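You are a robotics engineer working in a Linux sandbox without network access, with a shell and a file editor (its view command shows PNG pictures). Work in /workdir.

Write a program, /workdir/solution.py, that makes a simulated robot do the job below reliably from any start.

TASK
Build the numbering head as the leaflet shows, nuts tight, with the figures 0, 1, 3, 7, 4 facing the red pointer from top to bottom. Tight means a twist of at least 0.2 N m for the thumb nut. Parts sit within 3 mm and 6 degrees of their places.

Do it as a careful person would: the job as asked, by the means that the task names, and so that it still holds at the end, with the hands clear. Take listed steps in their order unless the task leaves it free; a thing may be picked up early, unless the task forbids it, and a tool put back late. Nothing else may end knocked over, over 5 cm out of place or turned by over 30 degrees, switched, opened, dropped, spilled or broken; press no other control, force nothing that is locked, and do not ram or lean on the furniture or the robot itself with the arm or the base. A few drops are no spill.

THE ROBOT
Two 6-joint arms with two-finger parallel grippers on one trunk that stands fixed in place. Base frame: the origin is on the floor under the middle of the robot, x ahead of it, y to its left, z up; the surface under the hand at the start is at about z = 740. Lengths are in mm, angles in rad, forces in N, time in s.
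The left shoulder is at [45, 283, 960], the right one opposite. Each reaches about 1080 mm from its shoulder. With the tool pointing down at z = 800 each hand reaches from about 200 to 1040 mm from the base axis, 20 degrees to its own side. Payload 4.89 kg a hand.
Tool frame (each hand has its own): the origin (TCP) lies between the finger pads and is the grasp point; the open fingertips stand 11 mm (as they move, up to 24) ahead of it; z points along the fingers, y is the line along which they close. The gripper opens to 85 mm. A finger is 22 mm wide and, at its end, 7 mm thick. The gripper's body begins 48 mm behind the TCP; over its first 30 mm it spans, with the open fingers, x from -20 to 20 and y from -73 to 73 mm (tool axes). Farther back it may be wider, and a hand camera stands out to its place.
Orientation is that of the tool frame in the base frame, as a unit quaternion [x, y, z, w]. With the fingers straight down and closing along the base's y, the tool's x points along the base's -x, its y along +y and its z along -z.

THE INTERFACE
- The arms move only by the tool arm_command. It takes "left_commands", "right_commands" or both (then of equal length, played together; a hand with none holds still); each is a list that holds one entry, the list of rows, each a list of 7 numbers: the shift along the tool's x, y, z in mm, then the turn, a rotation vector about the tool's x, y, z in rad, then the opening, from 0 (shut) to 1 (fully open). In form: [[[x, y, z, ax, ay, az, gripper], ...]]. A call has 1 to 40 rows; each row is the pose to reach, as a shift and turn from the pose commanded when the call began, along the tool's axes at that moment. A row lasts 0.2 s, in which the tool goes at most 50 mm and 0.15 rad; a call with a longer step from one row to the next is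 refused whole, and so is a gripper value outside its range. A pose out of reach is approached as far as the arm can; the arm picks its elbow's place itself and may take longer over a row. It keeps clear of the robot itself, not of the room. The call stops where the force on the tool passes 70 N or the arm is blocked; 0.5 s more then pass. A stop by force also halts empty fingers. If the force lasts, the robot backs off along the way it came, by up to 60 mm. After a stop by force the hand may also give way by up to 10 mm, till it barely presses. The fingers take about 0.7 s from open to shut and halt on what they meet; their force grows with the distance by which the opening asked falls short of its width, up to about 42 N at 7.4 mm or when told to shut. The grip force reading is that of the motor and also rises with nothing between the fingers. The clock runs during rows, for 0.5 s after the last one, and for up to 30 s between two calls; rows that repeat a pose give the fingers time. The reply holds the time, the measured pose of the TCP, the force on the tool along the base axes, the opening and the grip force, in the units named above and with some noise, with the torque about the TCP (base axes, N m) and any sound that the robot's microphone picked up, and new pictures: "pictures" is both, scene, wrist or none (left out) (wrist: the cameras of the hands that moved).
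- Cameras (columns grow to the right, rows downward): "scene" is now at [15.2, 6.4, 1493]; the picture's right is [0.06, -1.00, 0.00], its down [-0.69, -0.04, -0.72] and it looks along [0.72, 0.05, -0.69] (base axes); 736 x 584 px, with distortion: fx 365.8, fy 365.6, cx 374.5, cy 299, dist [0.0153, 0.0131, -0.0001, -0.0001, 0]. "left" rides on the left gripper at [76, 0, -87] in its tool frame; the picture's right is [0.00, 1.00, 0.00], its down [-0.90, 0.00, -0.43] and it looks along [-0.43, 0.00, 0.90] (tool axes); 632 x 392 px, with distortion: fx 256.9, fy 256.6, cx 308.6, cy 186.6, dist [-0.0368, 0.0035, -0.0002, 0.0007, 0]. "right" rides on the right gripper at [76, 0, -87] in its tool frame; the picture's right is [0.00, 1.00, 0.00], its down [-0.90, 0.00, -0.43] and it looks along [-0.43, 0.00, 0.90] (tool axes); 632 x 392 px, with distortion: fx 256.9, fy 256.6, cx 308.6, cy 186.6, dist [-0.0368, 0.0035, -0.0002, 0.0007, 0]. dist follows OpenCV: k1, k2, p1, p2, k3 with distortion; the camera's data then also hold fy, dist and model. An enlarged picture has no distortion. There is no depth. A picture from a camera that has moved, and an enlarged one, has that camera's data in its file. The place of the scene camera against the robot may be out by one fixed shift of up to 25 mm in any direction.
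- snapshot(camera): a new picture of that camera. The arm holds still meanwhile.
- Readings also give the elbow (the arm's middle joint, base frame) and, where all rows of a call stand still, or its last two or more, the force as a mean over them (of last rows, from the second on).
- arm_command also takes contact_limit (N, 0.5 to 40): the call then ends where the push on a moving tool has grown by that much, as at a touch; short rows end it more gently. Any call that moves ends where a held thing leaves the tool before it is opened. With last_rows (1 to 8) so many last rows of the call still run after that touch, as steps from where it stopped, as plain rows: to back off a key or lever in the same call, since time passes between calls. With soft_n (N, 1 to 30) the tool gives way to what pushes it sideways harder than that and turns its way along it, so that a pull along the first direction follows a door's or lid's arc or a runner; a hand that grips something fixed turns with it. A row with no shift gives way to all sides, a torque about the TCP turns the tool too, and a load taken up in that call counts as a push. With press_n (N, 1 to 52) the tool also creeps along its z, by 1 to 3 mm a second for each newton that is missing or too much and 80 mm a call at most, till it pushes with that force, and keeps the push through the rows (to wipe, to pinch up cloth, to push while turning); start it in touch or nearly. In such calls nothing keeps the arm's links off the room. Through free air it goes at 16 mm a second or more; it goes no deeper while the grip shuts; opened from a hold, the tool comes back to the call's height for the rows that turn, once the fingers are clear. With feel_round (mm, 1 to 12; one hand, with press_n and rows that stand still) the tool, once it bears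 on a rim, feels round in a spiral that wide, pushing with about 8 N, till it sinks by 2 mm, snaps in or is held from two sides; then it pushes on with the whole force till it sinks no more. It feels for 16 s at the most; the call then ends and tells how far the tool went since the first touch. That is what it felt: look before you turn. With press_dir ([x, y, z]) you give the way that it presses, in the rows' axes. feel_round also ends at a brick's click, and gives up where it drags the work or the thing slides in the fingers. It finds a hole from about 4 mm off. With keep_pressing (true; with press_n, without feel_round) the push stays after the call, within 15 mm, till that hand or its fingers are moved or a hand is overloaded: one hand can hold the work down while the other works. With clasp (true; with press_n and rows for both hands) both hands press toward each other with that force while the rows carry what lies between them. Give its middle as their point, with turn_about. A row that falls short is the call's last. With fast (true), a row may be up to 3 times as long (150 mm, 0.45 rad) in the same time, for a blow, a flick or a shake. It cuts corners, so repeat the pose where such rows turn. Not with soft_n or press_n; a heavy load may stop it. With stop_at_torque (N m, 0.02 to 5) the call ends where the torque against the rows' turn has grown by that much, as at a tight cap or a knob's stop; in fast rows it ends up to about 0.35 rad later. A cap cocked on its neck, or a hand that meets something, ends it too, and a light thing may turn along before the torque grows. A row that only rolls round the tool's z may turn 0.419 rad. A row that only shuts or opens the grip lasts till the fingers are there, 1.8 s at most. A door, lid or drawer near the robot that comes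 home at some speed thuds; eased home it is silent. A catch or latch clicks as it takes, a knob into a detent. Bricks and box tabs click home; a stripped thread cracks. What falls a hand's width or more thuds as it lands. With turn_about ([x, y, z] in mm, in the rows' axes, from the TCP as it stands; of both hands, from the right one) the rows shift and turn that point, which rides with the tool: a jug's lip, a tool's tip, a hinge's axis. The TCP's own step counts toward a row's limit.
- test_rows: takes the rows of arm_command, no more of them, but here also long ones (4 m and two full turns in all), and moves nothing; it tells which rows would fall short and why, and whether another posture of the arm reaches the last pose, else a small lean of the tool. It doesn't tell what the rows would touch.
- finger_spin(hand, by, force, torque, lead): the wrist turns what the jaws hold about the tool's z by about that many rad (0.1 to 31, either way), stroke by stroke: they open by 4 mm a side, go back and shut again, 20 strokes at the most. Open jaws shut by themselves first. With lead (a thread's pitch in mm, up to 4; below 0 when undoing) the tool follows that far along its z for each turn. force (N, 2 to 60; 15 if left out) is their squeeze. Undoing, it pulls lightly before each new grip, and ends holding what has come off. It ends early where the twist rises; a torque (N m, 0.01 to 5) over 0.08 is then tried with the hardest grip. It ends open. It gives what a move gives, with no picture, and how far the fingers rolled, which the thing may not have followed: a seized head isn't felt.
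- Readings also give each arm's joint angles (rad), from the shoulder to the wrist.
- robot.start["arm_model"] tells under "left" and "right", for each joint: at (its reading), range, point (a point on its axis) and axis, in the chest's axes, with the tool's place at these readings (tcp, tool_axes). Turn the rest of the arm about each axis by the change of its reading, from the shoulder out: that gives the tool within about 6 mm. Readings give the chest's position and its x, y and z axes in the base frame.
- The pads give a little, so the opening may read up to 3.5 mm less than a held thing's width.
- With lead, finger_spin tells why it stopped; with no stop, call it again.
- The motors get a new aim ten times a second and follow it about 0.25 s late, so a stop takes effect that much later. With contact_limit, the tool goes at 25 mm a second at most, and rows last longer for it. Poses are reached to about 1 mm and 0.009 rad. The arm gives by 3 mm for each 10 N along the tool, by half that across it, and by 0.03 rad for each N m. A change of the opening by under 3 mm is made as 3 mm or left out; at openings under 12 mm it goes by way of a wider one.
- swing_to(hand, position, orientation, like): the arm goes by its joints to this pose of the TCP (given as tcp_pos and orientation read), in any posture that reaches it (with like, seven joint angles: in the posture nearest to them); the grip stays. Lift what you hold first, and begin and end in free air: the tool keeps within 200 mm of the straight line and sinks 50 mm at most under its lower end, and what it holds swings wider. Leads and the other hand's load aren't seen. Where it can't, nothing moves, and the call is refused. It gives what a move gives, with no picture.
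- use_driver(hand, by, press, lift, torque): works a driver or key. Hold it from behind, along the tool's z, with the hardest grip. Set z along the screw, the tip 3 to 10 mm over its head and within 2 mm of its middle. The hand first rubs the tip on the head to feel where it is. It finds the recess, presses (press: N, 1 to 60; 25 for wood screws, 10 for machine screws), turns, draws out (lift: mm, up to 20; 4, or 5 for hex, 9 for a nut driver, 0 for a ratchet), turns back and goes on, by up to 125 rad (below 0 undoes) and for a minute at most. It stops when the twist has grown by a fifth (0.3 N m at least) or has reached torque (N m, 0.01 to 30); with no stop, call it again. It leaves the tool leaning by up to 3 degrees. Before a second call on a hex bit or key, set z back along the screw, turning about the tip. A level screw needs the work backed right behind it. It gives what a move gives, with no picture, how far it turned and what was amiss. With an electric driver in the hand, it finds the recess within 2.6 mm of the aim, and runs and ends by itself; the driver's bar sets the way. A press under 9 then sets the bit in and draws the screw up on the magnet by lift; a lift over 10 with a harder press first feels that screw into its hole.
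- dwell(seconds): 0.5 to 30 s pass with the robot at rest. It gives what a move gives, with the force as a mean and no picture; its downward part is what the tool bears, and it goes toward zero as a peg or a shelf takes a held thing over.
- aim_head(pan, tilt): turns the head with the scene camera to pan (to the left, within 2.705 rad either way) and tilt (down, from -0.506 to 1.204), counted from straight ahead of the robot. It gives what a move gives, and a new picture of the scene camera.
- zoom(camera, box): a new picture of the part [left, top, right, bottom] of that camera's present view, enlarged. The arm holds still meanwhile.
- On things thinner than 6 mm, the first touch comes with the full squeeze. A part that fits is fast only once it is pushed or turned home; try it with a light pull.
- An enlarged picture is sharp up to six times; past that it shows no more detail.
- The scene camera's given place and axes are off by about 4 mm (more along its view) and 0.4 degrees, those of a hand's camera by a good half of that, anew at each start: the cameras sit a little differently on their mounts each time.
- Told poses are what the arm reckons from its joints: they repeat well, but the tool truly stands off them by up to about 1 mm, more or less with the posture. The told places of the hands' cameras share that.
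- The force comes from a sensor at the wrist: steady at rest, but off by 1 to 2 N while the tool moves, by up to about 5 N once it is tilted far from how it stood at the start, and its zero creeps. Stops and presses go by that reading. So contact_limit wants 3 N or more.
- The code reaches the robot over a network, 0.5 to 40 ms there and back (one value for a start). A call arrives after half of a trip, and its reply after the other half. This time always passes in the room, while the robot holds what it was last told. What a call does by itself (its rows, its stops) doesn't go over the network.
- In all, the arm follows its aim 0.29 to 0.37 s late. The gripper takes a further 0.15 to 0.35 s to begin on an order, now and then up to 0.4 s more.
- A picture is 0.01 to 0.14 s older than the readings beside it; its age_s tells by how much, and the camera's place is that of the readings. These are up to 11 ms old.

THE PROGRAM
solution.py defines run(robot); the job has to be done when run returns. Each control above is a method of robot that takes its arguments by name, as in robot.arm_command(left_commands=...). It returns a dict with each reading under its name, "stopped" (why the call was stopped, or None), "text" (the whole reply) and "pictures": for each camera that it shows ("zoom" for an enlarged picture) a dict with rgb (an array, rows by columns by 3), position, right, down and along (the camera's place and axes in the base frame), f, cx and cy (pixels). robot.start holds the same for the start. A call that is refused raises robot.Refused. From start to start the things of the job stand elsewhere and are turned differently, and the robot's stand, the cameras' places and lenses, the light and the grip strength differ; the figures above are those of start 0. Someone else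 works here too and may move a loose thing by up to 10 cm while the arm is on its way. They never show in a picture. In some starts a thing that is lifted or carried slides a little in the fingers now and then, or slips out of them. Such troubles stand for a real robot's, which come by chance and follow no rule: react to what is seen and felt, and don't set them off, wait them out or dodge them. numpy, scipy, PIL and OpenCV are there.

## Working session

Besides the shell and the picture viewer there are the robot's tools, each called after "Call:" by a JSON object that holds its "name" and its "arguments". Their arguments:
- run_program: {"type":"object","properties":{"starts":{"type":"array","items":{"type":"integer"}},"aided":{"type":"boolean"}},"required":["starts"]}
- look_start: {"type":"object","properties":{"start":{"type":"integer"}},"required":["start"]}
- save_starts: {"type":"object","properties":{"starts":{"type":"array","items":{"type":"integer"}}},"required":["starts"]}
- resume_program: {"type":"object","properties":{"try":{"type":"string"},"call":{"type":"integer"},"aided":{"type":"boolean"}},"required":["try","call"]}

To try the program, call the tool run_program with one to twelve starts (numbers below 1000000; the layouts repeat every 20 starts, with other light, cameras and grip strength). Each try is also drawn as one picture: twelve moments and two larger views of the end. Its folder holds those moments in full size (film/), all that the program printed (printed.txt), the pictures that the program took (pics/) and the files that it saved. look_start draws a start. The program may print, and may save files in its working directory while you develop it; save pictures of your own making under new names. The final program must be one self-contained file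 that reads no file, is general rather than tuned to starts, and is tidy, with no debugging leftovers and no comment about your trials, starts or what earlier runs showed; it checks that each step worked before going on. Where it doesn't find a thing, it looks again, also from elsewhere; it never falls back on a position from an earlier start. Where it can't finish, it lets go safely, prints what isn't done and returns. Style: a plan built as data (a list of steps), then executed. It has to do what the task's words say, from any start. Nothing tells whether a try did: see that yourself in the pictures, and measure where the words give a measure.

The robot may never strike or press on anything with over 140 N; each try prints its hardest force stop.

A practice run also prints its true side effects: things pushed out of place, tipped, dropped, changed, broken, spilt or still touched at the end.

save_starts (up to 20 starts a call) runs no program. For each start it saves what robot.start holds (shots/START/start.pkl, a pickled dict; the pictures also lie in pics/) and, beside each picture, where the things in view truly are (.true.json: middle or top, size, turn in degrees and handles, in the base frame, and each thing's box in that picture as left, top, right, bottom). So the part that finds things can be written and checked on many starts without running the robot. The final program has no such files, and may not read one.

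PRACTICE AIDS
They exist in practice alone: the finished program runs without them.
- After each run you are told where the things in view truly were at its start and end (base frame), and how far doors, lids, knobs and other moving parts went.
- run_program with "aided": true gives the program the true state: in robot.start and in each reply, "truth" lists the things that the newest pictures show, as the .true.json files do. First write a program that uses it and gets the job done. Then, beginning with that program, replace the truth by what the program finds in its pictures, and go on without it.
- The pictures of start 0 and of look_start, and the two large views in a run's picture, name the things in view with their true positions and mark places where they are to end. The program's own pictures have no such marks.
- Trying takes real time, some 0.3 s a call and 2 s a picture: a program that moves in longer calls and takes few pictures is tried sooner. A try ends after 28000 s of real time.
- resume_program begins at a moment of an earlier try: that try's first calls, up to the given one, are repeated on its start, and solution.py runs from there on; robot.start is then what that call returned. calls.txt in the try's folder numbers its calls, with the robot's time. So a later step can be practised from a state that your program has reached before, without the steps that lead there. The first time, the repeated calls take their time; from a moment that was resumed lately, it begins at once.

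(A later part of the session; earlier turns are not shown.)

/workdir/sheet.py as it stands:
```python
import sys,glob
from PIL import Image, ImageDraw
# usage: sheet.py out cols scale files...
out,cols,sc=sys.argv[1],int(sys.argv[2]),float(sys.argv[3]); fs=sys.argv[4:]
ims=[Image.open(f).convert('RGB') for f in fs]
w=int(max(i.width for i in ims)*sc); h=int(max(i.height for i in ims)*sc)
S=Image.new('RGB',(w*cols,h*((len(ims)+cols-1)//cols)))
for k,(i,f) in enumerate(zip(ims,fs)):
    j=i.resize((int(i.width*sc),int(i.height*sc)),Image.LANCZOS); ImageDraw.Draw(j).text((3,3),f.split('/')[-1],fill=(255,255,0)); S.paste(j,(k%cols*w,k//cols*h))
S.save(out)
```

Call:
{"name": "run_program", "arguments": {"starts": [88,89,90,91,92,93,95,96,97,99,100,101]}}

```text
start 88: the program ran to its end; ended at 916 s after 341 calls; force stops 0; side effects: none; picture: runs/047_start88/film.png
truly, at the start (base frame, mm): numbering head base middle [807.0, 50.0, 805.0], turned -79.0 degrees; spacer ring middle [791.0, -223.0, 758.0], turned -87.0 degrees; figure disc middle [715.0, 316.0, 746.0], turned -132.0 degrees; spacer ring middle [851.0, -220.0, 758.0], turned -87.0 degrees; figure disc middle [667.0, 50.0, 746.0], turned 121.0 degrees; spacer ring middle [911.0, -217.0, 758.0], turned -87.0 degrees; figure disc middle [764.0, 191.0, 746.0], turned 160.0 degrees; spacer ring middle [971.0, -213.0, 758.0], turned -87.0 degrees; figure disc middle [772.0, 401.0, 746.0], turned -126.0 degrees; spacer ring middle [1031.0, -210.0, 758.0], turned -87.0 degrees; figure disc middle [630.0, 323.0, 746.0], turned -161.0 degrees; distance sleeve middle [827.0, -108.0, 795.0], turned -70.0 degrees; top cheek middle [668.0, -149.0, 744.0], turned -58.0 degrees;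 thumb nut middle [725.0, -81.0, 747.0], turned -154.0 degrees; thumb nut middle [718.0, -290.0, 747.0], turned 37.0 degrees; leaflet middle [1038.0, 50.0, 873.0], turned -90.0 degrees
truly, at the end (base frame, mm): numbering head base middle [808.0, 51.0, 805.0], turned -79.0 degrees; spacer ring middle [794.0, 48.0, 760.0], turned -90.0 degrees; figure disc middle [794.0, 48.0, 805.0], turned 173.0 degrees; spacer ring middle [794.0, 48.0, 778.0], turned -87.0 degrees; figure disc middle [794.0, 48.0, 787.0], turned 29.0 degrees; spacer ring middle [794.0, 48.0, 796.0], turned -87.0 degrees; figure disc middle [794.0, 48.0, 823.0], turned -113.0 degrees; spacer ring middle [794.0, 48.0, 814.0], turned -77.0 degrees; figure disc middle [794.0, 48.0, 841.0], turned -79.0 degrees; spacer ring middle [794.0, 48.0, 832.0], turned -112.0 degrees; figure disc middle [794.0, 48.0, 769.0], turned 137.0 degrees; distance sleeve middle [846.0, 58.0, 803.0], turned -84.0 degrees; top cheek middle [820.0, 53.0, 851.0], turned -79.0 degrees; thumb nut middle [794.0, 48.0, 862.0], turned 158.0 degrees; thumb nut middle [847.0, 58.0, 863.0], turned 22.0 degrees
The numbering head is built and both nuts are tight.

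start 89: the program ran to its end; ended at 982 s after 371 calls; force stops 0; side effects: none; picture: runs/047_start89/film.png
truly, at the start (base frame, mm): numbering head base middle [698.0, 75.0, 805.0], turned 95.0 degrees; spacer ring middle [769.0, -140.0, 758.0], turned -88.0 degrees; figure disc middle [906.0, 135.0, 746.0], turned 107.0 degrees; spacer ring middle [829.0, -139.0, 758.0], turned -88.0 degrees; figure disc middle [671.0, 205.0, 746.0], turned 147.0 degrees; spacer ring middle [889.0, -137.0, 758.0], turned -88.0 degrees; figure disc middle [738.0, 306.0, 746.0], turned -10.0 degrees; spacer ring middle [949.0, -135.0, 758.0], turned -88.0 degrees; figure disc middle [797.0, 183.0, 746.0], turned 108.0 degrees; spacer ring middle [1009.0, -133.0, 758.0], turned -88.0 degrees; figure disc middle [791.0, 550.0, 746.0], turned 127.0 degrees; distance sleeve middle [857.0, -34.0, 795.0], turned -98.0 degrees; top cheek middle [755.0, -27.0, 744.0], turned 92.0 degrees; thumb nut middle [784.0, -318.0, 747.0], turned 25.0 degrees; thumb nut middle [674.0, -268.0, 747.0], turned 68.0 degrees; spacer board middle [889.0, -137.0, 748.0], turned -88.0 degrees
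truly, at the end (base frame, mm): numbering head base middle [698.0, 75.0, 805.0], turned 95.0 degrees; spacer ring middle [711.0, 76.0, 760.0], turned -88.0 degrees; figure disc middle [711.0, 76.0, 841.0], turned 95.0 degrees; spacer ring middle [711.0, 76.0, 778.0], turned -88.0 degrees; figure disc middle [711.0, 76.0, 769.0], turned -49.0 degrees; spacer ring middle [711.0, 76.0, 796.0], turned -88.0 degrees; figure disc middle [711.0, 76.0, 787.0], turned -156.0 degrees; figure disc middle [712.0, 76.0, 823.0], turned 59.0 degrees; figure disc middle [712.0, 76.0, 805.0], turned -13.0 degrees; distance sleeve middle [657.0, 72.0, 803.0], turned -109.0 degrees; top cheek middle [684.0, 73.0, 851.0], turned 95.0 degrees; thumb nut middle [712.0, 76.0, 862.0], turned -43.0 degrees; thumb nut middle [658.0, 72.0, 863.0], turned 50.0 degrees
put on the disc with figure 0: the figure disc isn't where it was
put on the disc with figure 0: the figure disc slipped out of the fingers
The numbering head is built and both nuts are tight.

start 90: the program ran to its end; ended at 1586 s after 554 calls; force stops 0; side effects: none; picture: runs/047_start90/film.png
truly, at the start (base frame, mm): numbering head base middle [733.0, 27.0, 805.0], turned 90.0 degrees; spacer ring middle [749.0, -223.0, 758.0], turned -79.0 degrees; figure disc middle [793.0, 284.0, 746.0], turned 57.0 degrees; spacer ring middle [808.0, -211.0, 758.0], turned -79.0 degrees; figure disc middle [861.0, 409.0, 746.0], turned 25.0 degrees; spacer ring middle [867.0, -200.0, 758.0], turned -79.0 degrees; figure disc middle [953.0, 411.0, 746.0], turned -75.0 degrees; spacer ring middle [925.0, -188.0, 758.0], turned -79.0 degrees; figure disc middle [878.0, 492.0, 746.0], turned -84.0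 degrees; spacer ring middle [984.0, -177.0, 758.0], turned -79.0 degrees; figure disc middle [717.0, 189.0, 746.0], turned 119.0 degrees; distance sleeve middle [895.0, -25.0, 795.0], turned -79.0 degrees; top cheek middle [868.0, 192.0, 744.0], turned 41.0 degrees; thumb nut middle [1027.0, -306.0, 747.0], turned 50.0 degrees; thumb nut middle [719.0, -86.0, 747.0], turned -155.0 degrees; spacer board middle [867.0, -200.0, 748.0], turned -79.0 degrees
truly, at the end (base frame, mm): numbering head base middle [733.0, 27.0, 805.0], turned 89.0 degrees; figure disc middle [747.0, 27.0, 787.0], turned -163.0 degrees; spacer ring middle [747.0, 27.0, 778.0], turned -83.0 degrees; figure disc middle [747.0, 27.0, 805.0], turned -19.0 degrees; spacer ring middle [747.0, 27.0, 796.0], turned -60.0 degrees; figure disc middle [747.0, 27.0, 841.0], turned 89.0 degrees; spacer ring middle [747.0, 27.0, 814.0], turned -79.0 degrees; figure disc middle [747.0, 27.0, 823.0], turned 53.0 degrees; spacer ring middle [747.0, 27.0, 832.0], turned -80.0 degrees; figure disc middle [746.0, 27.0, 769.0], turned -55.0 degrees; distance sleeve middle [693.0, 28.0, 803.0], turned -81.0 degrees; top cheek middle [719.0, 28.0, 851.0], turned -90.0 degrees; thumb nut middle [747.0, 27.0, 862.0], turned 87.0 degrees; thumb nut middle [693.0, 28.0, 863.0], turned -167.0 degrees
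put on the disc with figure 7: the figure disc slipped out of the fingers
put on the front nut: the thumb nut slipped out of the fingers
put on the front nut: the thumb nut isn't where it was
put on the front nut: the thumb nut isn't where it was
put on the front nut: the thumb nut slipped out of the fingers
put on the front nut: the thumb nut can't go to its post as it is held
The numbering head is built and both nuts are tight.

start 91: the program ran to its end; ended at 977 s after 370 calls; force stops 0; side effects: none; picture: runs/047_start91/film.png
truly, at the start (base frame, mm): numbering head base middle [804.0, 45.0, 805.0], turned 88.0 degrees; spacer ring middle [770.0, -184.0, 758.0], turned -90.0 degrees; figure disc middle [721.0, 401.0, 746.0], turned -49.0 degrees; spacer ring middle [830.0, -185.0, 758.0], turned -90.0 degrees; figure disc middle [766.0, 178.0, 746.0], turned 105.0 degrees; spacer ring middle [890.0, -185.0, 758.0], turned -90.0 degrees; figure disc middle [917.0, 189.0, 746.0], turned 80.0 degrees; spacer ring middle [950.0, -185.0, 758.0], turned -90.0 degrees; figure disc middle [836.0, 259.0, 746.0], turned 150.0 degrees; spacer ring middle [1010.0, -186.0, 758.0], turned -90.0 degrees; figure disc middle [836.0, 450.0, 746.0], turned -97.0 degrees; distance sleeve middle [921.0, -34.0, 795.0], turned -82.0 degrees; top cheek middle [891.0, -117.0, 744.0], turned 92.0 degrees; thumb nut middle [734.0, -107.0, 747.0], turned -142.0 degrees; thumb nut middle [1026.0, -366.0, 747.0], turned 33.0 degrees; spacer board middle [890.0, -185.0, 748.0], turned -90.0 degrees
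truly, at the end (base frame, mm): numbering head base middle [804.0, 45.0, 805.0], turned 88.0 degrees; spacer ring middle [818.0, 45.0, 760.0], turned -97.0 degrees; figure disc middle [818.0, 45.0, 769.0], turned -55.0 degrees; spacer ring middle [818.0, 45.0, 778.0], turned -87.0 degrees; figure disc middle [818.0, 45.0, 787.0], turned -164.0 degrees; figure disc middle [817.0, 45.0, 841.0], turned 87.0 degrees; figure disc middle [817.0, 45.0, 823.0], turned 52.0 degrees; figure disc middle [818.0, 45.0, 805.0], turned -20.0 degrees; distance sleeve middle [763.0, 47.0, 803.0], turned -83.0 degrees; top cheek middle [790.0, 46.0, 851.0], turned 88.0 degrees; thumb nut middle [764.0, 47.0, 863.0], turned -156.0 degrees; thumb nut middle [818.0, 45.0, 862.0], turned -4.0 degrees
put on the top cheek: the top cheek slipped out of the fingers
The numbering head is built and both nuts are tight.

start 92: the program ran to its end; ended at 939 s after 339 calls; force stops 0; side effects: none; picture: runs/047_start92/film.png
truly, at the start (base frame, mm): numbering head base middle [789.0, 65.0, 805.0], turned -7.0 degrees; spacer ring middle [645.0, -190.0, 758.0], turned -90.0 degrees; figure disc middle [728.0, 296.0, 746.0], turned 29.0 degrees; spacer ring middle [705.0, -189.0, 758.0], turned -90.0 degrees; figure disc middle [667.0, 517.0, 746.0], turned 82.0 degrees; spacer ring middle [765.0, -189.0, 758.0], turned -90.0 degrees; figure disc middle [862.0, 321.0, 746.0], turned 100.0 degrees; spacer ring middle [825.0, -189.0, 758.0], turned -90.0 degrees; figure disc middle [783.0, 186.0, 746.0], turned -39.0 degrees; spacer ring middle [885.0, -189.0, 758.0], turned -90.0 degrees; figure disc middle [814.0, 552.0, 746.0], turned -15.0 degrees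; distance sleeve middle [756.0, -104.0, 795.0], turned -65.0 degrees; top cheek middle [679.0, 88.0, 744.0], turned -156.0 degrees; thumb nut middle [790.0, -326.0, 747.0], turned -4.0 degrees; thumb nut middle [1062.0, -199.0, 747.0], turned -152.0 degrees; peg stand middle [756.0, -104.0, 755.0], turned -65.0 degrees
truly, at the end (base frame, mm): numbering head base middle [789.0, 66.0, 805.0], turned -7.0 degrees; spacer ring middle [787.0, 52.0, 760.0], turned -19.0 degrees; figure disc middle [788.0, 52.0, 787.0], turned 101.0 degrees; spacer ring middle [787.0, 52.0, 778.0], turned -40.0 degrees; figure disc middle [787.0, 52.0, 769.0], turned -150.0 degrees; spacer ring middle [787.0, 51.0, 796.0], turned -45.0 degrees; figure disc middle [787.0, 52.0, 841.0], turned -6.0 degrees; spacer ring middle [787.0, 52.0, 814.0], turned -45.0 degrees; figure disc middle [787.0, 52.0, 805.0], turned -115.0 degrees; figure disc middle [787.0, 52.0, 823.0], turned -43.0 degrees; distance sleeve middle [793.0, 105.0, 803.0], turned -65.0 degrees; top cheek middle [790.0, 78.0, 851.0], turned 174.0 degrees; thumb nut middle [794.0, 105.0, 863.0], turned -25.0 degrees; thumb nut middle [787.0, 52.0, 862.0], turned 169.0 degrees
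The numbering head is built and both nuts are tight.

start 93: the program ran to its end; ended at 999 s after 370 calls; force stops 0; side effects: none; picture: runs/047_start93/film.png
truly, at the start (base frame, mm): numbering head base middle [817.0, 73.0, 805.0], turned 108.0 degrees; spacer ring middle [745.0, -235.0, 758.0], turned -104.0 degrees; figure disc middle [690.0, 43.0, 746.0], turned 150.0 degrees; spacer ring middle [803.0, -249.0, 758.0], turned -104.0 degrees; figure disc middle [732.0, 425.0, 746.0], turned -26.0 degrees; spacer ring middle [861.0, -264.0, 758.0], turned -104.0 degrees; figure disc middle [887.0, 279.0, 746.0], turned -17.0 degrees; spacer ring middle [919.0, -279.0, 758.0], turned -104.0 degrees; figure disc middle [740.0, 211.0, 746.0], turned 28.0 degrees; spacer ring middle [977.0, -293.0, 758.0], turned -104.0 degrees; figure disc middle [895.0, 420.0, 746.0], turned 84.0 degrees; distance sleeve middle [901.0, -129.0, 795.0], turned -82.0 degrees; top cheek middle [828.0, -76.0, 744.0], turned 17.0 degrees; thumb nut middle [1086.0, -189.0, 747.0], turned -170.0 degrees; thumb nut middle [746.0, -109.0, 747.0], turned -156.0 degrees; spacer board middle [861.0, -264.0, 748.0], turned -104.0 degrees
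truly, at the end (base frame, mm): numbering head base middle [817.0, 73.0, 805.0], turned 108.0 degrees; spacer ring middle [830.0, 77.0, 760.0], turned -104.0 degrees; figure disc middle [830.0, 77.0, 769.0], turned -36.0 degrees; spacer ring middle [830.0, 77.0, 778.0], turned -104.0 degrees; figure disc middle [830.0, 77.0, 787.0], turned -145.0 degrees; spacer ring middle [830.0, 77.0, 796.0], turned -105.0 degrees; figure disc middle [830.0, 77.0, 823.0], turned 73.0 degrees; spacer ring middle [830.0, 77.0, 814.0], turned -104.0 degrees; figure disc middle [830.0, 77.0, 805.0], turned 1.0 degrees; figure disc middle [830.0, 77.0, 841.0], turned 109.0 degrees; distance sleeve middle [779.0, 60.0, 803.0], turned -79.0 degrees; top cheek middle [805.0, 68.0, 851.0], turned 109.0 degrees; thumb nut middle [830.0, 77.0, 862.0], turned 150.0 degrees; thumb nut middle [779.0, 60.0, 863.0], turned -168.0 degrees
put on the disc with figure 0: the figure disc isn't where it was
The numbering head is built and both nuts are tight.

start 95: the program ran to its end; ended at 970 s after 343 calls; force stops 0; side effects: none; picture: runs/047_start95/film.png
truly, at the start (base frame, mm): numbering head base middle [738.0, -63.0, 805.0], turned 112.0 degrees; spacer ring middle [740.0, -344.0, 758.0], turned -96.0 degrees; figure disc middle [872.0, -30.0, 746.0], turned -158.0 degrees; spacer ring middle [800.0, -350.0, 758.0], turned -96.0 degrees; figure disc middle [744.0, 105.0, 746.0], turned -116.0 degrees; spacer ring middle [860.0, -356.0, 758.0], turned -96.0 degrees; figure disc middle [852.0, 378.0, 746.0], turned 174.0 degrees; spacer ring middle [919.0, -362.0, 758.0], turned -96.0 degrees; figure disc middle [836.0, 177.0, 746.0], turned 38.0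 degrees; spacer ring middle [979.0, -368.0, 758.0], turned -96.0 degrees; figure disc middle [708.0, 229.0, 746.0], turned 168.0 degrees; distance sleeve middle [883.0, -161.0, 795.0], turned -62.0 degrees; top cheek middle [667.0, -349.0, 744.0], turned 178.0 degrees; thumb nut middle [1085.0, -389.0, 747.0], turned 30.0 degrees; thumb nut middle [786.0, -218.0, 747.0], turned -90.0 degrees; spacer board middle [860.0, -356.0, 748.0], turned -96.0 degrees
truly, at the end (base frame, mm): numbering head base middle [738.0, -63.0, 805.0], turned 112.0 degrees; spacer ring middle [751.0, -58.0, 760.0], turned -97.0 degrees; figure disc middle [751.0, -58.0, 841.0], turned 112.0 degrees; spacer ring middle [751.0, -58.0, 778.0], turned -97.0 degrees; figure disc middle [751.0, -58.0, 787.0], turned -139.0 degrees; spacer ring middle [751.0, -58.0, 796.0], turned -96.0 degrees; figure disc middle [751.0, -58.0, 823.0], turned 76.0 degrees; spacer ring middle [750.0, -58.0, 814.0], turned -96.0 degrees; figure disc middle [751.0, -58.0, 805.0], turned 4.0 degrees; spacer ring middle [751.0, -58.0, 832.0], turned -96.0 degrees; figure disc middle [751.0, -59.0, 769.0], turned -32.0 degrees; distance sleeve middle [701.0, -79.0, 803.0], turned -73.0 degrees; top cheek middle [725.0, -68.0, 851.0], turned -68.0 degrees; thumb nut middle [751.0, -58.0, 862.0], turned -18.0 degrees; thumb nut middle [701.0, -78.0, 863.0], turned -104.0 degrees
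tighten the rear nut: the nut isn't tight on the cheek
The numbering head is built and both nuts are tight.

start 96: the program ran to its end; ended at 912 s after 347 calls; force stops 0; side effects: none; picture: runs/047_start96/film.png
truly, at the start (base frame, mm): numbering head base middle [844.0, -29.0, 805.0], turned -143.0 degrees; spacer ring middle [694.0, -281.0, 758.0], turned -86.0 degrees; figure disc middle [665.0, 277.0, 746.0], turned -20.0 degrees; spacer ring middle [754.0, -278.0, 758.0], turned -86.0 degrees; figure disc middle [647.0, 193.0, 746.0], turned 179.0 degrees; spacer ring middle [813.0, -274.0, 758.0], turned -86.0 degrees; figure disc middle [681.0, -94.0, 746.0], turned 107.0 degrees; spacer ring middle [873.0, -270.0, 758.0], turned -86.0 degrees; figure disc middle [837.0, 158.0, 746.0], turned -94.0 degrees; spacer ring middle [933.0, -266.0, 758.0], turned -86.0 degrees; figure disc middle [843.0, 288.0, 746.0], turned 101.0 degrees; distance sleeve middle [766.0, -182.0, 795.0], turned -103.0 degrees; top cheek middle [721.0, 67.0, 744.0], turned 17.0 degrees; thumb nut middle [607.0, -248.0, 747.0], turned -122.0 degrees; thumb nut middle [1013.0, -254.0, 747.0], turned -171.0 degrees; spacer board middle [813.0, -274.0, 748.0], turned -86.0 degrees
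truly, at the end (base frame, mm): numbering head base middle [844.0, -29.0, 805.0], turned -143.0 degrees; spacer ring middle [836.0, -18.0, 760.0], turned -109.0 degrees; figure disc middle [836.0, -18.0, 787.0], turned -35.0 degrees; spacer ring middle [836.0, -17.0, 778.0], turned -109.0 degrees; figure disc middle [836.0, -18.0, 769.0], turned 72.0 degrees; spacer ring middle [835.0, -18.0, 796.0], turned -102.0 degrees; figure disc middle [836.0, -18.0, 841.0], turned -143.0 degrees; spacer ring middle [836.0, -18.0, 814.0], turned -108.0 degrees; figure disc middle [836.0, -18.0, 805.0], turned 109.0 degrees; figure disc middle [835.0, -18.0, 823.0], turned -179.0 degrees; distance sleeve middle [868.0, -61.0, 803.0], turned -75.0 degrees; top cheek middle [852.0, -40.0, 851.0], turned 37.0 degrees; thumb nut middle [868.0, -61.0, 863.0], turned -133.0 degrees; thumb nut middle [836.0, -18.0, 862.0], turned 119.0 degrees
put on the disc with figure 3: the figure disc slipped out of the fingers
The numbering head is built and both nuts are tight.

start 97: the program ran to its end; ended at 971 s after 354 calls; force stops 0; side effects: none; picture: runs/047_start97/film.png
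truly, at the start (base frame, mm): numbering head base middle [816.0, 16.0, 805.0], turned -127.0 degrees; spacer ring middle [734.0, -207.0, 758.0], turned -92.0 degrees; figure disc middle [821.0, 160.0, 746.0], turned 30.0 degrees; spacer ring middle [794.0, -209.0, 758.0], turned -92.0 degrees; figure disc middle [690.0, 66.0, 746.0], turned -95.0 degrees; spacer ring middle [854.0, -210.0, 758.0], turned -92.0 degrees; figure disc middle [742.0, 340.0, 746.0], turned 150.0 degrees; spacer ring middle [914.0, -212.0, 758.0], turned -92.0 degrees; figure disc middle [907.0, 422.0, 746.0], turned 113.0 degrees; spacer ring middle [974.0, -213.0, 758.0], turned -92.0 degrees; figure disc middle [770.0, 480.0, 746.0], turned -30.0 degrees; distance sleeve middle [871.0, -119.0, 795.0], turned -75.0 degrees; top cheek middle [776.0, -383.0, 744.0], turned 115.0 degrees; thumb nut middle [925.0, -299.0, 747.0], turned 63.0 degrees; thumb nut middle [840.0, -281.0, 747.0], turned -52.0 degrees
truly, at the end (base frame, mm): numbering head base middle [812.0, 16.0, 805.0], turned -126.0 degrees; spacer ring middle [801.0, 24.0, 760.0], turned -91.0 degrees; figure disc middle [801.0, 24.0, 823.0], turned -161.0 degrees; spacer ring middle [801.0, 24.0, 778.0], turned -93.0 degrees; figure disc middle [801.0, 24.0, 769.0], turned 91.0 degrees; spacer ring middle [801.0, 24.0, 796.0], turned -91.0 degrees; figure disc middle [801.0, 25.0, 787.0], turned -18.0 degrees; spacer ring middle [800.0, 24.0, 814.0], turned -91.0 degrees; figure disc middle [800.0, 24.0, 841.0], turned -125.0 degrees; spacer ring middle [800.0, 24.0, 832.0], turned -92.0 degrees; figure disc middle [801.0, 24.0, 805.0], turned 127.0 degrees; distance sleeve middle [845.0, -8.0, 803.0], turned -63.0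 degrees; top cheek middle [823.0, 9.0, 851.0], turned 55.0 degrees; thumb nut middle [801.0, 24.0, 862.0], turned 9.0 degrees; thumb nut middle [845.0, -7.0, 863.0], turned -66.0 degrees
The numbering head is built and both nuts are tight.

start 99: the program ran to its end; ended at 928 s after 331 calls; force stops 0; side effects: none; picture: runs/047_start99/film.png
truly, at the start (base frame, mm): numbering head base middle [738.0, -29.0, 805.0], turned -102.0 degrees; spacer ring middle [756.0, -310.0, 758.0], turned -88.0 degrees; figure disc middle [870.0, -92.0, 746.0], turned -108.0 degrees; spacer ring middle [816.0, -307.0, 758.0], turned -88.0 degrees; figure disc middle [952.0, 270.0, 746.0], turned -1.0 degrees; spacer ring middle [876.0, -305.0, 758.0], turned -88.0 degrees; figure disc middle [827.0, 191.0, 746.0], turned -80.0 degrees; spacer ring middle [936.0, -302.0, 758.0], turned -88.0 degrees; figure disc middle [872.0, 424.0, 746.0], turned 28.0 degrees; spacer ring middle [996.0, -300.0, 758.0], turned -88.0 degrees; figure disc middle [770.0, 302.0, 746.0], turned -111.0 degrees; distance sleeve middle [876.0, -205.0, 795.0], turned -90.0 degrees; top cheek middle [933.0, -445.0, 744.0], turned 56.0 degrees; thumb nut middle [712.0, -176.0, 747.0], turned -148.0 degrees; thumb nut middle [799.0, -139.0, 747.0], turned 97.0 degrees; spacer board middle [876.0, -305.0, 748.0], turned -88.0 degrees
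truly, at the end (base frame, mm): numbering head base middle [738.0, -29.0, 805.0], turned -102.0 degrees; spacer ring middle [725.0, -26.0, 760.0], turned -87.0 degrees; figure disc middle [725.0, -26.0, 805.0], turned 150.0 degrees; spacer ring middle [725.0, -26.0, 778.0], turned -89.0 degrees; figure disc middle [725.0, -26.0, 841.0], turned -102.0 degrees; spacer ring middle [724.0, -27.0, 796.0], turned -88.0 degrees; figure disc middle [725.0, -26.0, 787.0], turned 6.0 degrees; spacer ring middle [725.0, -26.0, 814.0], turned -88.0 degrees; figure disc middle [724.0, -26.0, 823.0], turned -138.0 degrees; figure disc middle [725.0, -26.0, 769.0], turned 114.0 degrees; distance sleeve middle [777.0, -37.0, 803.0], turned -91.0 degrees; top cheek middle [750.0, -32.0, 851.0], turned 78.0 degrees; thumb nut middle [778.0, -37.0, 863.0], turned -163.0 degrees; thumb nut middle [725.0, -26.0, 862.0], turned 55.0 degrees
The numbering head is built and both nuts are tight.

start 100: the program ran to its end; ended at 950 s after 351 calls; force stops 0; side effects: none; picture: runs/047_start100/film.png
truly, at the start (base frame, mm): numbering head base middle [748.0, -120.0, 805.0], turned -82.0 degrees; spacer ring middle [819.0, -249.0, 758.0], turned -87.0 degrees; figure disc middle [658.0, 210.0, 746.0], turned 67.0 degrees; spacer ring middle [879.0, -246.0, 758.0], turned -87.0 degrees; figure disc middle [772.0, 165.0, 746.0], turned 72.0 degrees; spacer ring middle [939.0, -243.0, 758.0], turned -87.0 degrees; figure disc middle [659.0, 300.0, 746.0], turned -170.0 degrees; spacer ring middle [999.0, -239.0, 758.0], turned -87.0 degrees; figure disc middle [718.0, 32.0, 746.0], turned -57.0 degrees; spacer ring middle [1059.0, -236.0, 758.0],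 turned -87.0 degrees; figure disc middle [699.0, 493.0, 746.0], turned -139.0 degrees; distance sleeve middle [863.0, -26.0, 795.0], turned -98.0 degrees; top cheek middle [638.0, 104.0, 744.0], turned 155.0 degrees; thumb nut middle [654.0, -322.0, 747.0], turned -171.0 degrees; thumb nut middle [703.0, -353.0, 747.0], turned -111.0 degrees
truly, at the end (base frame, mm): numbering head base middle [748.0, -120.0, 805.0], turned -82.0 degrees; spacer ring middle [734.0, -122.0, 760.0], turned -87.0 degrees; figure disc middle [734.0, -121.0, 769.0], turned 134.0 degrees; spacer ring middle [734.0, -122.0, 778.0], turned -82.0 degrees; figure disc middle [734.0, -122.0, 841.0], turned -82.0 degrees; spacer ring middle [734.0, -122.0, 796.0], turned -89.0 degrees; figure disc middle [735.0, -122.0, 787.0], turned 24.0 degrees; spacer ring middle [735.0, -121.0, 814.0], turned -87.0 degrees; figure disc middle [734.0, -121.0, 823.0], turned -118.0 degrees; spacer ring middle [734.0, -122.0, 832.0], turned -94.0 degrees; figure disc middle [734.0, -122.0, 805.0], turned 170.0 degrees; distance sleeve middle [787.0, -114.0, 803.0], turned -103.0 degrees; top cheek middle [761.0, -117.0, 851.0], turned 98.0 degrees; thumb nut middle [788.0, -114.0, 863.0], turned 174.0 degrees; thumb nut middle [734.0, -122.0, 862.0], turned -145.0 degrees
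put on the disc with figure 7: the right arm didn't get there
The numbering head is built and both nuts are tight.

start 101: the program ran to its end; ended at 918 s after 353 calls; force stops 0; side effects: none; picture: runs/047_start101/film.png
truly, at the start (base frame, mm): numbering head base middle [850.0, -42.0, 805.0], turned -100.0 degrees; spacer ring middle [717.0, -270.0, 758.0], turned -91.0 degrees; figure disc middle [844.0, 90.0, 746.0], turned -28.0 degrees; spacer ring middle [777.0, -271.0, 758.0], turned -91.0 degrees; figure disc middle [727.0, 260.0, 746.0], turned 82.0 degrees; spacer ring middle [837.0, -272.0, 758.0], turned -91.0 degrees; figure disc middle [901.0, 213.0, 746.0], turned 34.0 degrees; spacer ring middle [897.0, -273.0, 758.0], turned -91.0 degrees; figure disc middle [879.0, 300.0, 746.0], turned -143.0 degrees; spacer ring middle [957.0, -274.0, 758.0], turned -91.0 degrees; figure disc middle [844.0, 411.0, 746.0], turned 117.0 degrees; distance sleeve middle [921.0, -158.0, 795.0], turned -96.0 degrees; top cheek middle [819.0, -153.0, 744.0], turned 96.0 degrees; thumb nut middle [1038.0, -416.0, 747.0], turned -56.0 degrees; thumb nut middle [1026.0, -294.0, 747.0], turned -4.0 degrees; spacer board middle [837.0, -272.0, 748.0], turned -91.0 degrees
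truly, at the end (base frame, mm): numbering head base middle [826.0, -54.0, 805.0], turned -93.0 degrees; spacer ring middle [812.0, -53.0, 760.0], turned -95.0 degrees; figure disc middle [811.0, -54.0, 805.0], turned 160.0 degrees; spacer ring middle [812.0, -54.0, 778.0], turned -92.0 degrees; figure disc middle [812.0, -54.0, 769.0], turned 123.0 degrees; spacer ring middle [812.0, -54.0, 796.0], turned -91.0 degrees; figure disc middle [812.0, -54.0, 841.0], turned -93.0 degrees; figure disc middle [812.0, -54.0, 823.0], turned -129.0 degrees; figure disc middle [812.0, -54.0, 787.0], turned 14.0 degrees; distance sleeve middle [865.0, -56.0, 803.0], turned -115.0 degrees; top cheek middle [838.0, -54.0, 851.0], turned 88.0 degrees; thumb nut middle [812.0, -54.0, 862.0], turned -103.0 degrees; thumb nut middle [865.0, -56.0, 863.0], turned -24.0 degrees
The numbering head is built and both nuts are tight.
```

```bash
cd /workdir; grep -n -B4 -A4 "finger_spin" runs/047_start95/calls.txt | cut -d- -f2- | cut -d: -f2- | tr '\n' ';' | cut -c1-1500; echo; grep -h finger_spin runs/047_start9[2367]/calls.txt | tr '\n' ';'; echo; ls runs/047_start95/pics/*.png | tail -26 | xargs -n1 basename | tr '\n' ' '; python3 sheet.py /tmp/s.png 5 0.42 $(ls runs/047_start95/pics/*.png | tail -30 | head -20)
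```

```text
285 496.8 s zoom;286 497.0 s zoom;287 497.1 s zoom;288 498.9 s arm_command;289 562.8 s finger_spin;290 627.7 s finger_spin;291 697.1 s finger_spin;292 698.2 s arm_command;293 698.2 s zoom;294 698.4 s zoom;295 698.5 s zoom;-;303 715.1 s arm_command;304 715.1 s zoom;305 715.3 s zoom;306 717.4 s arm_command;307 754.4 s finger_spin;308 755.5 s arm_command;309 755.6 s zoom;310 755.7 s zoom;311 757.7 s arm_command;-;332 789.8 s zoom;333 790.0 s zoom;334 790.1 s zoom;335 791.9 s arm_command;336 856.8 s finger_spin;337 922.0 s finger_spin;338 961.3 s finger_spin;339 963.1 s arm_command;340 963.1 s zoom;341 963.3 s zoom;342 964.5 s arm_command;

298 597.7 s finger_spin;299 664.3 s finger_spin;300 703.2 s finger_spin;331 822.5 s finger_spin;332 890.1 s finger_spin;333 930.3 s finger_spin;323 655.1 s finger_spin;324 721.8 s finger_spin;325 759.3 s finger_spin;362 884.0 s finger_spin;363 950.8 s finger_spin;364 989.7 s finger_spin;310 601.2 s finger_spin;311 666.2 s finger_spin;312 703.8 s finger_spin;339 799.1 s finger_spin;340 863.6 s finger_spin;341 902.4 s finger_spin;313 636.7 s finger_spin;314 703.3 s finger_spin;315 741.0 s finger_spin;346 850.5 s finger_spin;347 915.1 s finger_spin;348 962.1 s finger_spin;
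322_zoom.png 324_zoom.png 325_zoom.png 326_zoom.png 335_zoom.png 336_zoom.png 337_zoom.png 340_zoom.png 341_zoom.png 342_zoom.png 343_zoom.png 346_zoom.png 347_zoom.png 352_zoom.png 353_zoom.png 357_zoom.png 359_zoom.png 365_zoom.png 366_zoom.png 372_zoom.png 373_zoom.png 375_zoom.png 376_zoom.png 377_zoom.png 385_zoom.png 386_zoom.png 
```

View /tmp/s.png

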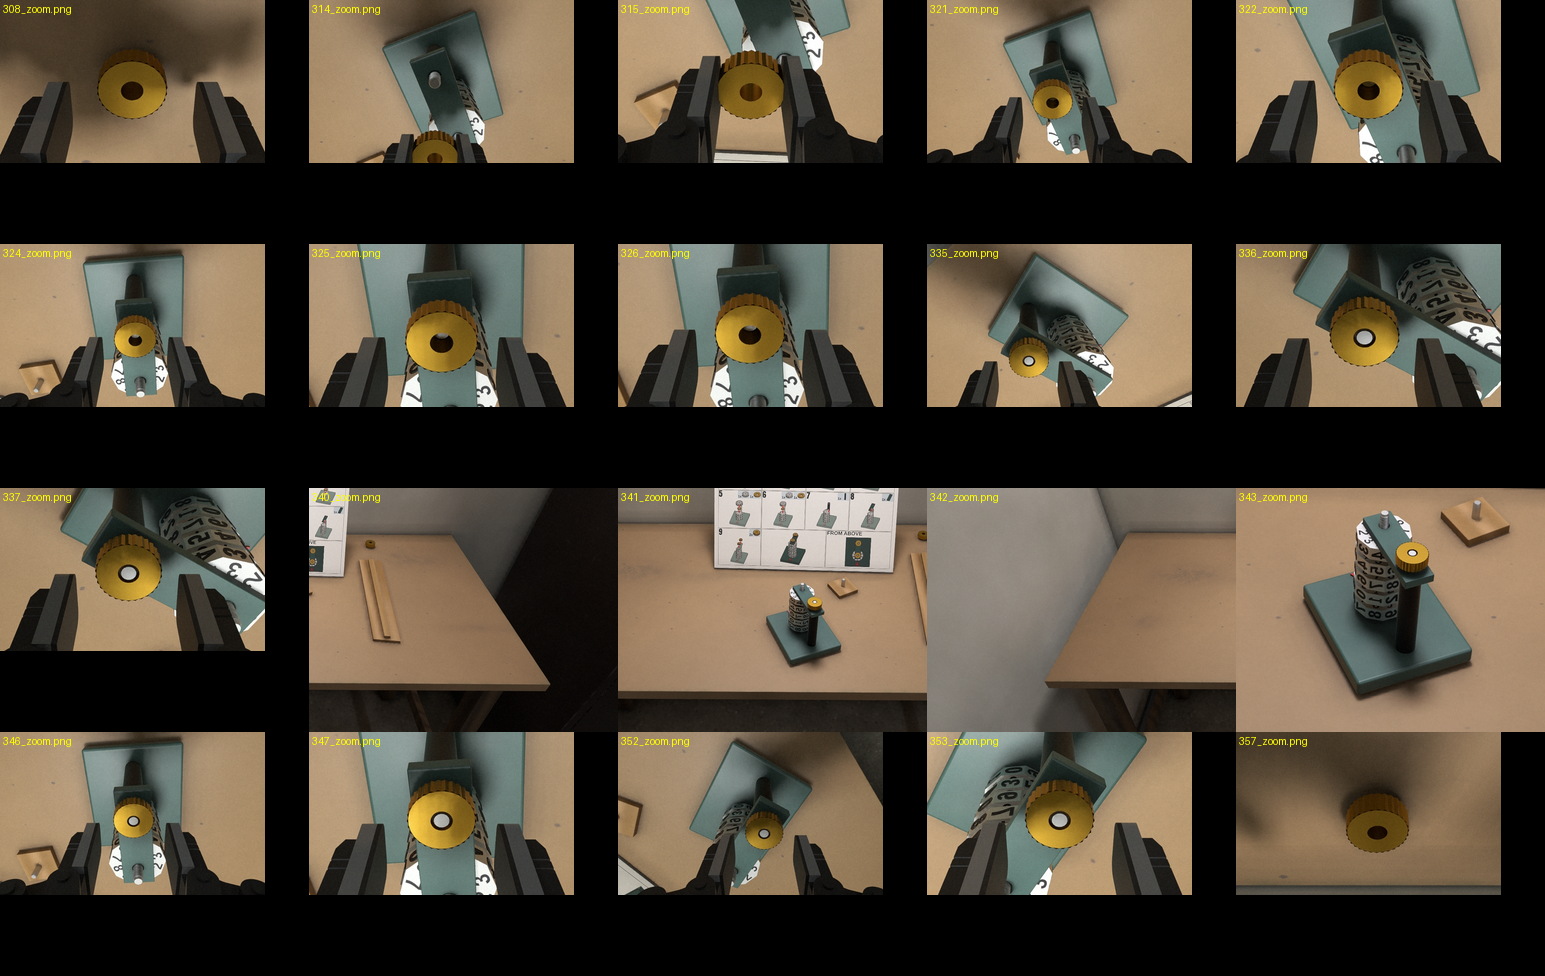

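```bash
cd /workdir && md5sum solution.py dev/final.py runs/final_047.py && wc -l solution.py && python3 -m py_compile solution.py && echo compiled && grep -nE "open\(|truth|imwrite|np\.load|pickle|\.json" solution.py | head; ls runs | tail -20
```

```text
375f021579604874da79daa6f5a3d08e  solution.py
375f021579604874da79daa6f5a3d08e  dev/final.py
375f021579604874da79daa6f5a3d08e  runs/final_047.py
2054 solution.py
compiled
046_start84
046_start85
046_start86
046_start87
046_start94
046_start98
047_start100
047_start101
047_start88
047_start89
047_start90
047_start91
047_start92
047_start93
047_start95
047_start96
047_start97
047_start99
final_044.py
final_047.py
```

```bash
cd /workdir && sed -n 1,80p solution.py && echo ...... && tail -n 150 solution.py
```

```text
"""Builds the numbering head: five rings and figure discs, sleeve, cheek, two nuts.

Things are first found with the head camera, then measured with a hand camera by
fitting their known outlines to the picture.  A tool pose is [x, y, z, yaw, tilt]:
yaw turns about the vertical, tilt about the line along which the fingers close.
Lengths are in mm, angles in rad.
"""
from collections.abc import Callable
from copy import copy
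from dataclasses import dataclass, field, replace
from functools import cached_property, lru_cache, partial
from itertools import combinations, cycle, product

import cv2
import numpy as np
from scipy.spatial.transform import Rotation

# ---------------------------------------------------------------- geometry

UP = np.array([0.0, 0.0, 1.0])
norm = np.linalg.norm


class Trouble(Exception):
    """A step did not go as planned; the table has to be looked at again."""


def unit(vector):
    return vector / norm(vector, axis=-1, keepdims=True)


def wrap(angle):
    return (angle + np.pi) % (2 * np.pi) - np.pi


def heading(angle):
    return np.array([np.cos(angle), np.sin(angle), 0.0])


def bearing(vector):
    return np.arctan2(vector[1], vector[0])


def turn(rotation_vector):
    return cv2.Rodrigues(np.asarray(rotation_vector, float))[0]


def tool_axes(pose):
    """The tool's axes as columns; with tilt > 0 the fingers lean away from the camera."""
    ahead = heading(pose[3])
    along = np.sin(pose[4]) * ahead - np.cos(pose[4]) * UP
    across = -np.cos(pose[4]) * ahead - np.sin(pose[4]) * UP
    return np.column_stack([across, heading(pose[3] + np.pi / 2), along])


def shifted(pose, shift):
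    return np.concatenate([pose[:3] + shift, pose[3:]])


# ---------------------------------------------------------------- the parts

def circle(radius, count=48):
    angles = np.arange(count) * 2 * np.pi / count
    return radius * np.column_stack([np.cos(angles), np.sin(angles)])


def polygon(corners, spacing):
    """The outline through the corners, with points put in between."""
    corners = np.asarray(corners, float)
    return np.vstack([np.linspace(a, b, int(np.ceil(norm(b - a) / spacing)), endpoint=False)
                      for a, b in zip(corners, np.roll(corners, -1, axis=0))])


def rectangle(length, width, spacing):
    return polygon(np.array([[1, 1], [-1, 1], [-1, -1], [1, -1]]) * [length / 2, width / 2], spacing)


def at_height(outline, z):
    return np.column_stack([outline, np.full(len(outline), float(z))])

......
            self.maybe_on.add(seat)
            bench.fly(arm, shifted(pose, (over_tip + 20 + seat.shape.slide) * UP))
            arm.go(shifted(pose, (over_tip + 6) * UP))
            if self.lower(arm, pose, seat):
                return self.release(arm)
            self.withdraw(arm)
            self.maybe_on.discard(seat)
        raise Trouble(f"the {seat.shape.name} doesn't go over its post")

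    def lower(self, arm, pose, seat):
        """Lowers the part towards the pose, feeling its way where it is held up; tells whether it got through."""
        seat_z, obstacles = PLATE_Z + seat.level, self.bench.obstacles(pose[:3], leave_out=seat.on(self.bench.base))
        goal = lowest_free(arm, pose, seat.shape.width, obstacles, max(0.0, ENGAGED_Z - seat_z))
        through = max(seat_z, ENGAGED_Z) + 3
        for _ in range(2):
            arm.touch(np.array([*arm.position[:2], goal[2] - 3 * (seat.shape is NUT), *goal[3:]]))
            level = seat_z + arm.position[2] - pose[2]
            if level < through:
                return True
            arm.press(np.zeros((1, 3)), 8, feel_round=3 if level > TIP_Z - 4 else 2)
            if seat_z + arm.position[2] - pose[2] < through:
                if arm.position[2] < goal[2] - 1:
                    arm.go(shifted(arm.pose, (goal[2] - arm.position[2]) * UP))
                return True
        return False

    def set_down(self, arm):
        """Puts the held part on a free place of the table; returns it."""
        bench, held = self.bench, arm.held
        pose = choose_rest(bench, arm)
        bench.fly(arm, shifted(pose, (20 + held.shape.slide) * UP))
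        arm.touch(shifted(pose, -0.5 * UP))
        put = arm.from_tool(held)
        bench.loose.append(levelled(lying(held.shape, put.centre, TABLE_Z, put.axes)))
        arm.held = None
        arm.set_opening(held.shape.width + 12)
        arm.rise(bench.loose[-1].top + 15 - underside(arm.pose, arm.opening))
        return bench.loose[-1]

    # Checking and correcting.

    def inspect(self, seat, least=GOOD_FIT):
        """The part that is on the seat's post, at or over the seat, or None; looks from up to four sides."""
        bench, empty = self.bench, 0
        arm = next((arm for arm in bench.arms if not arm.is_parked), None)
        for aside in ([None] if arm else []) + [1.0, -1.0, 2.2]:
            if aside is not None:
                arm = self.stand_over(seat, aside, opening=70.0)
            if bench.sees_base(arm, seats=[seat]):
                part = bench.look_at_seat(arm, seat, least)
                empty += aside is not None
                if part or empty == 2:
                    return part
        raise Trouble("the base isn't where it was")

    def is_seated(self, part, seat, turn_tolerance=TURN_TOLERANCE):
        target = seat.on(self.bench.base)
        turned = abs(wrap(part.yaw - target.yaw)) if seat.shape is DISC else 0.0
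        return abs(part.centre[2] - target.centre[2]) < PLACE_TOLERANCE and turned < turn_tolerance

    def settle(self, part, seat):
        """Corrects the part that was seen on the post, till it sits right."""
        for corrections_left in (2, 1, 0):
            if part is None:
                raise Trouble(f"the {seat.shape.name} isn't on its post")
            if self.is_seated(part, seat):
                return
            if corrections_left:
                self.reseat(part, seat)
                part = self.inspect(seat)
        raise Trouble(f"the {seat.shape.name} doesn't sit right")

    def reseat(self, part, seat):
        """Takes a part that is on its post once more, turns it towards its right yaw and lowers it."""
        bench, target = self.bench, seat.on(self.bench.base)
        rise = part.centre[2] - target.centre[2]
        part = standing(part.shape, target.centre, target.bottom + rise, part.yaw)
        grasp, yaw = choose_twist(bench, part, target)
        if grasp is None:
            if seat.shape is DISC:
                self.draw_base(np.pi, DRAG)
            raise Trouble(f"the {seat.shape.name} can't be turned where it is")
        arm = grasp.arm
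        arm.set_opening(grasp.opening)
        bench.fly(arm, shifted(grasp.pose, (TIP_Z + 15 - underside(grasp.pose, grasp.opening)) * UP))
        bench.look_at_base(arm)
        moved = seat.on(bench.base).centre - target.centre
        self.grip(arm, Thing(part.shape, part.centre + moved, part.axes), shifted(grasp.pose, moved))
        start = arm.pose
        pose = put_poses(arm, arm.held, standing(part.shape, target.centre + moved, target.bottom, yaw), start[3])[0]
        arm.follow(round_the_post(arm.held, shifted(start, UP), pose))
        if rise > PLACE_TOLERANCE:
            self.lower(arm, pose, seat)
        self.release(arm)


# ---------------------------------------------------------------- the plan

FIGURES_FROM_THE_TOP = (0, 1, 3, 7, 4)
ATTEMPTS = 7


@dataclass
class Step:
    words: str
    action: Callable
    arguments: tuple = ()


def make_plan():
    """The leaflet's steps, in its order."""
    plan = [Step("find the base and the parts", Job.look_round),
            Step("bring the base within reach", Job.bring_base_near)]
    level = 0.0
    for figure in reversed(FIGURES_FROM_THE_TOP):
        ring, disc = Seat(RING, ("front",), level), Seat(DISC, ("front",), level + RING.height, figure)
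        plan += [Step(f"put on the ring under figure {figure}", Job.mount, (ring,)),
                 Step(f"put on the disc with figure {figure}", Job.mount, (disc,))]
        level = disc.level + DISC.height
    plan += [Step("put on the sleeve", Job.mount, (Seat(SLEEVE, ("rear",), 0.0),)),
             Step("check the top disc", Job.check, (disc,)),
             Step("put on the top cheek", Job.mount, (Seat(CHEEK, ("front", "rear"), level),))]
    level += CHEEK.height
    for post in ("rear", "front"):
        plan += [Step(f"put on the {post} nut", Job.mount, (Seat(NUT, (post,), level + NUT_RUN),)),
                 Step(f"tighten the {post} nut", Job.tighten, (Seat(NUT, (post,), level),))]
    return plan + [Step("take the hands away", Job.clear_hands)]


def carry_out(job, step):
    """Tries a step till it has worked, with a fresh look at the table after each mishap."""
    for attempt in range(ATTEMPTS):
        try:
            if attempt:
                job.recover()
            step.action(job, *step.arguments)
            return True
        except Trouble as trouble:
            print(f"{step.words}: {trouble}")
    return False


def run(robot):
    job, plan = Job(robot), make_plan()
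    for done, step in enumerate(plan):
        if not carry_out(job, step):
            carry_out(job, plan[-1])
            print("Not done:", "; ".join(left.words for left in plan[done:-1]))
            return
    print("The numbering head is built and both nuts are tight.")
```

```bash
cd /workdir && for d in runs/047_start*; do echo "== $d"; cat $d/printed.txt; done
```

```text
== runs/047_start100
put on the disc with figure 7: the right arm didn't get there
The numbering head is built and both nuts are tight.
== runs/047_start101
The numbering head is built and both nuts are tight.
== runs/047_start88
The numbering head is built and both nuts are tight.
== runs/047_start89
put on the disc with figure 0: the figure disc isn't where it was
put on the disc with figure 0: the figure disc slipped out of the fingers
The numbering head is built and both nuts are tight.
== runs/047_start90
put on the disc with figure 7: the figure disc slipped out of the fingers
put on the front nut: the thumb nut slipped out of the fingers
put on the front nut: the thumb nut isn't where it was
put on the front nut: the thumb nut isn't where it was
put on the front nut: the thumb nut slipped out of the fingers
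put on the front nut: the thumb nut can't go to its post as it is held
The numbering head is built and both nuts are tight.
== runs/047_start91
put on the top cheek: the top cheek slipped out of the fingers
The numbering head is built and both nuts are tight.
== runs/047_start92
The numbering head is built and both nuts are tight.
== runs/047_start93
put on the disc with figure 0: the figure disc isn't where it was
The numbering head is built and both nuts are tight.
== runs/047_start95
tighten the rear nut: the nut isn't tight on the cheek
The numbering head is built and both nuts are tight.
== runs/047_start96
put on the disc with figure 3: the figure disc slipped out of the fingers
The numbering head is built and both nuts are tight.
== runs/047_start97
The numbering head is built and both nuts are tight.
== runs/047_start99
The numbering head is built and both nuts are tight.
```

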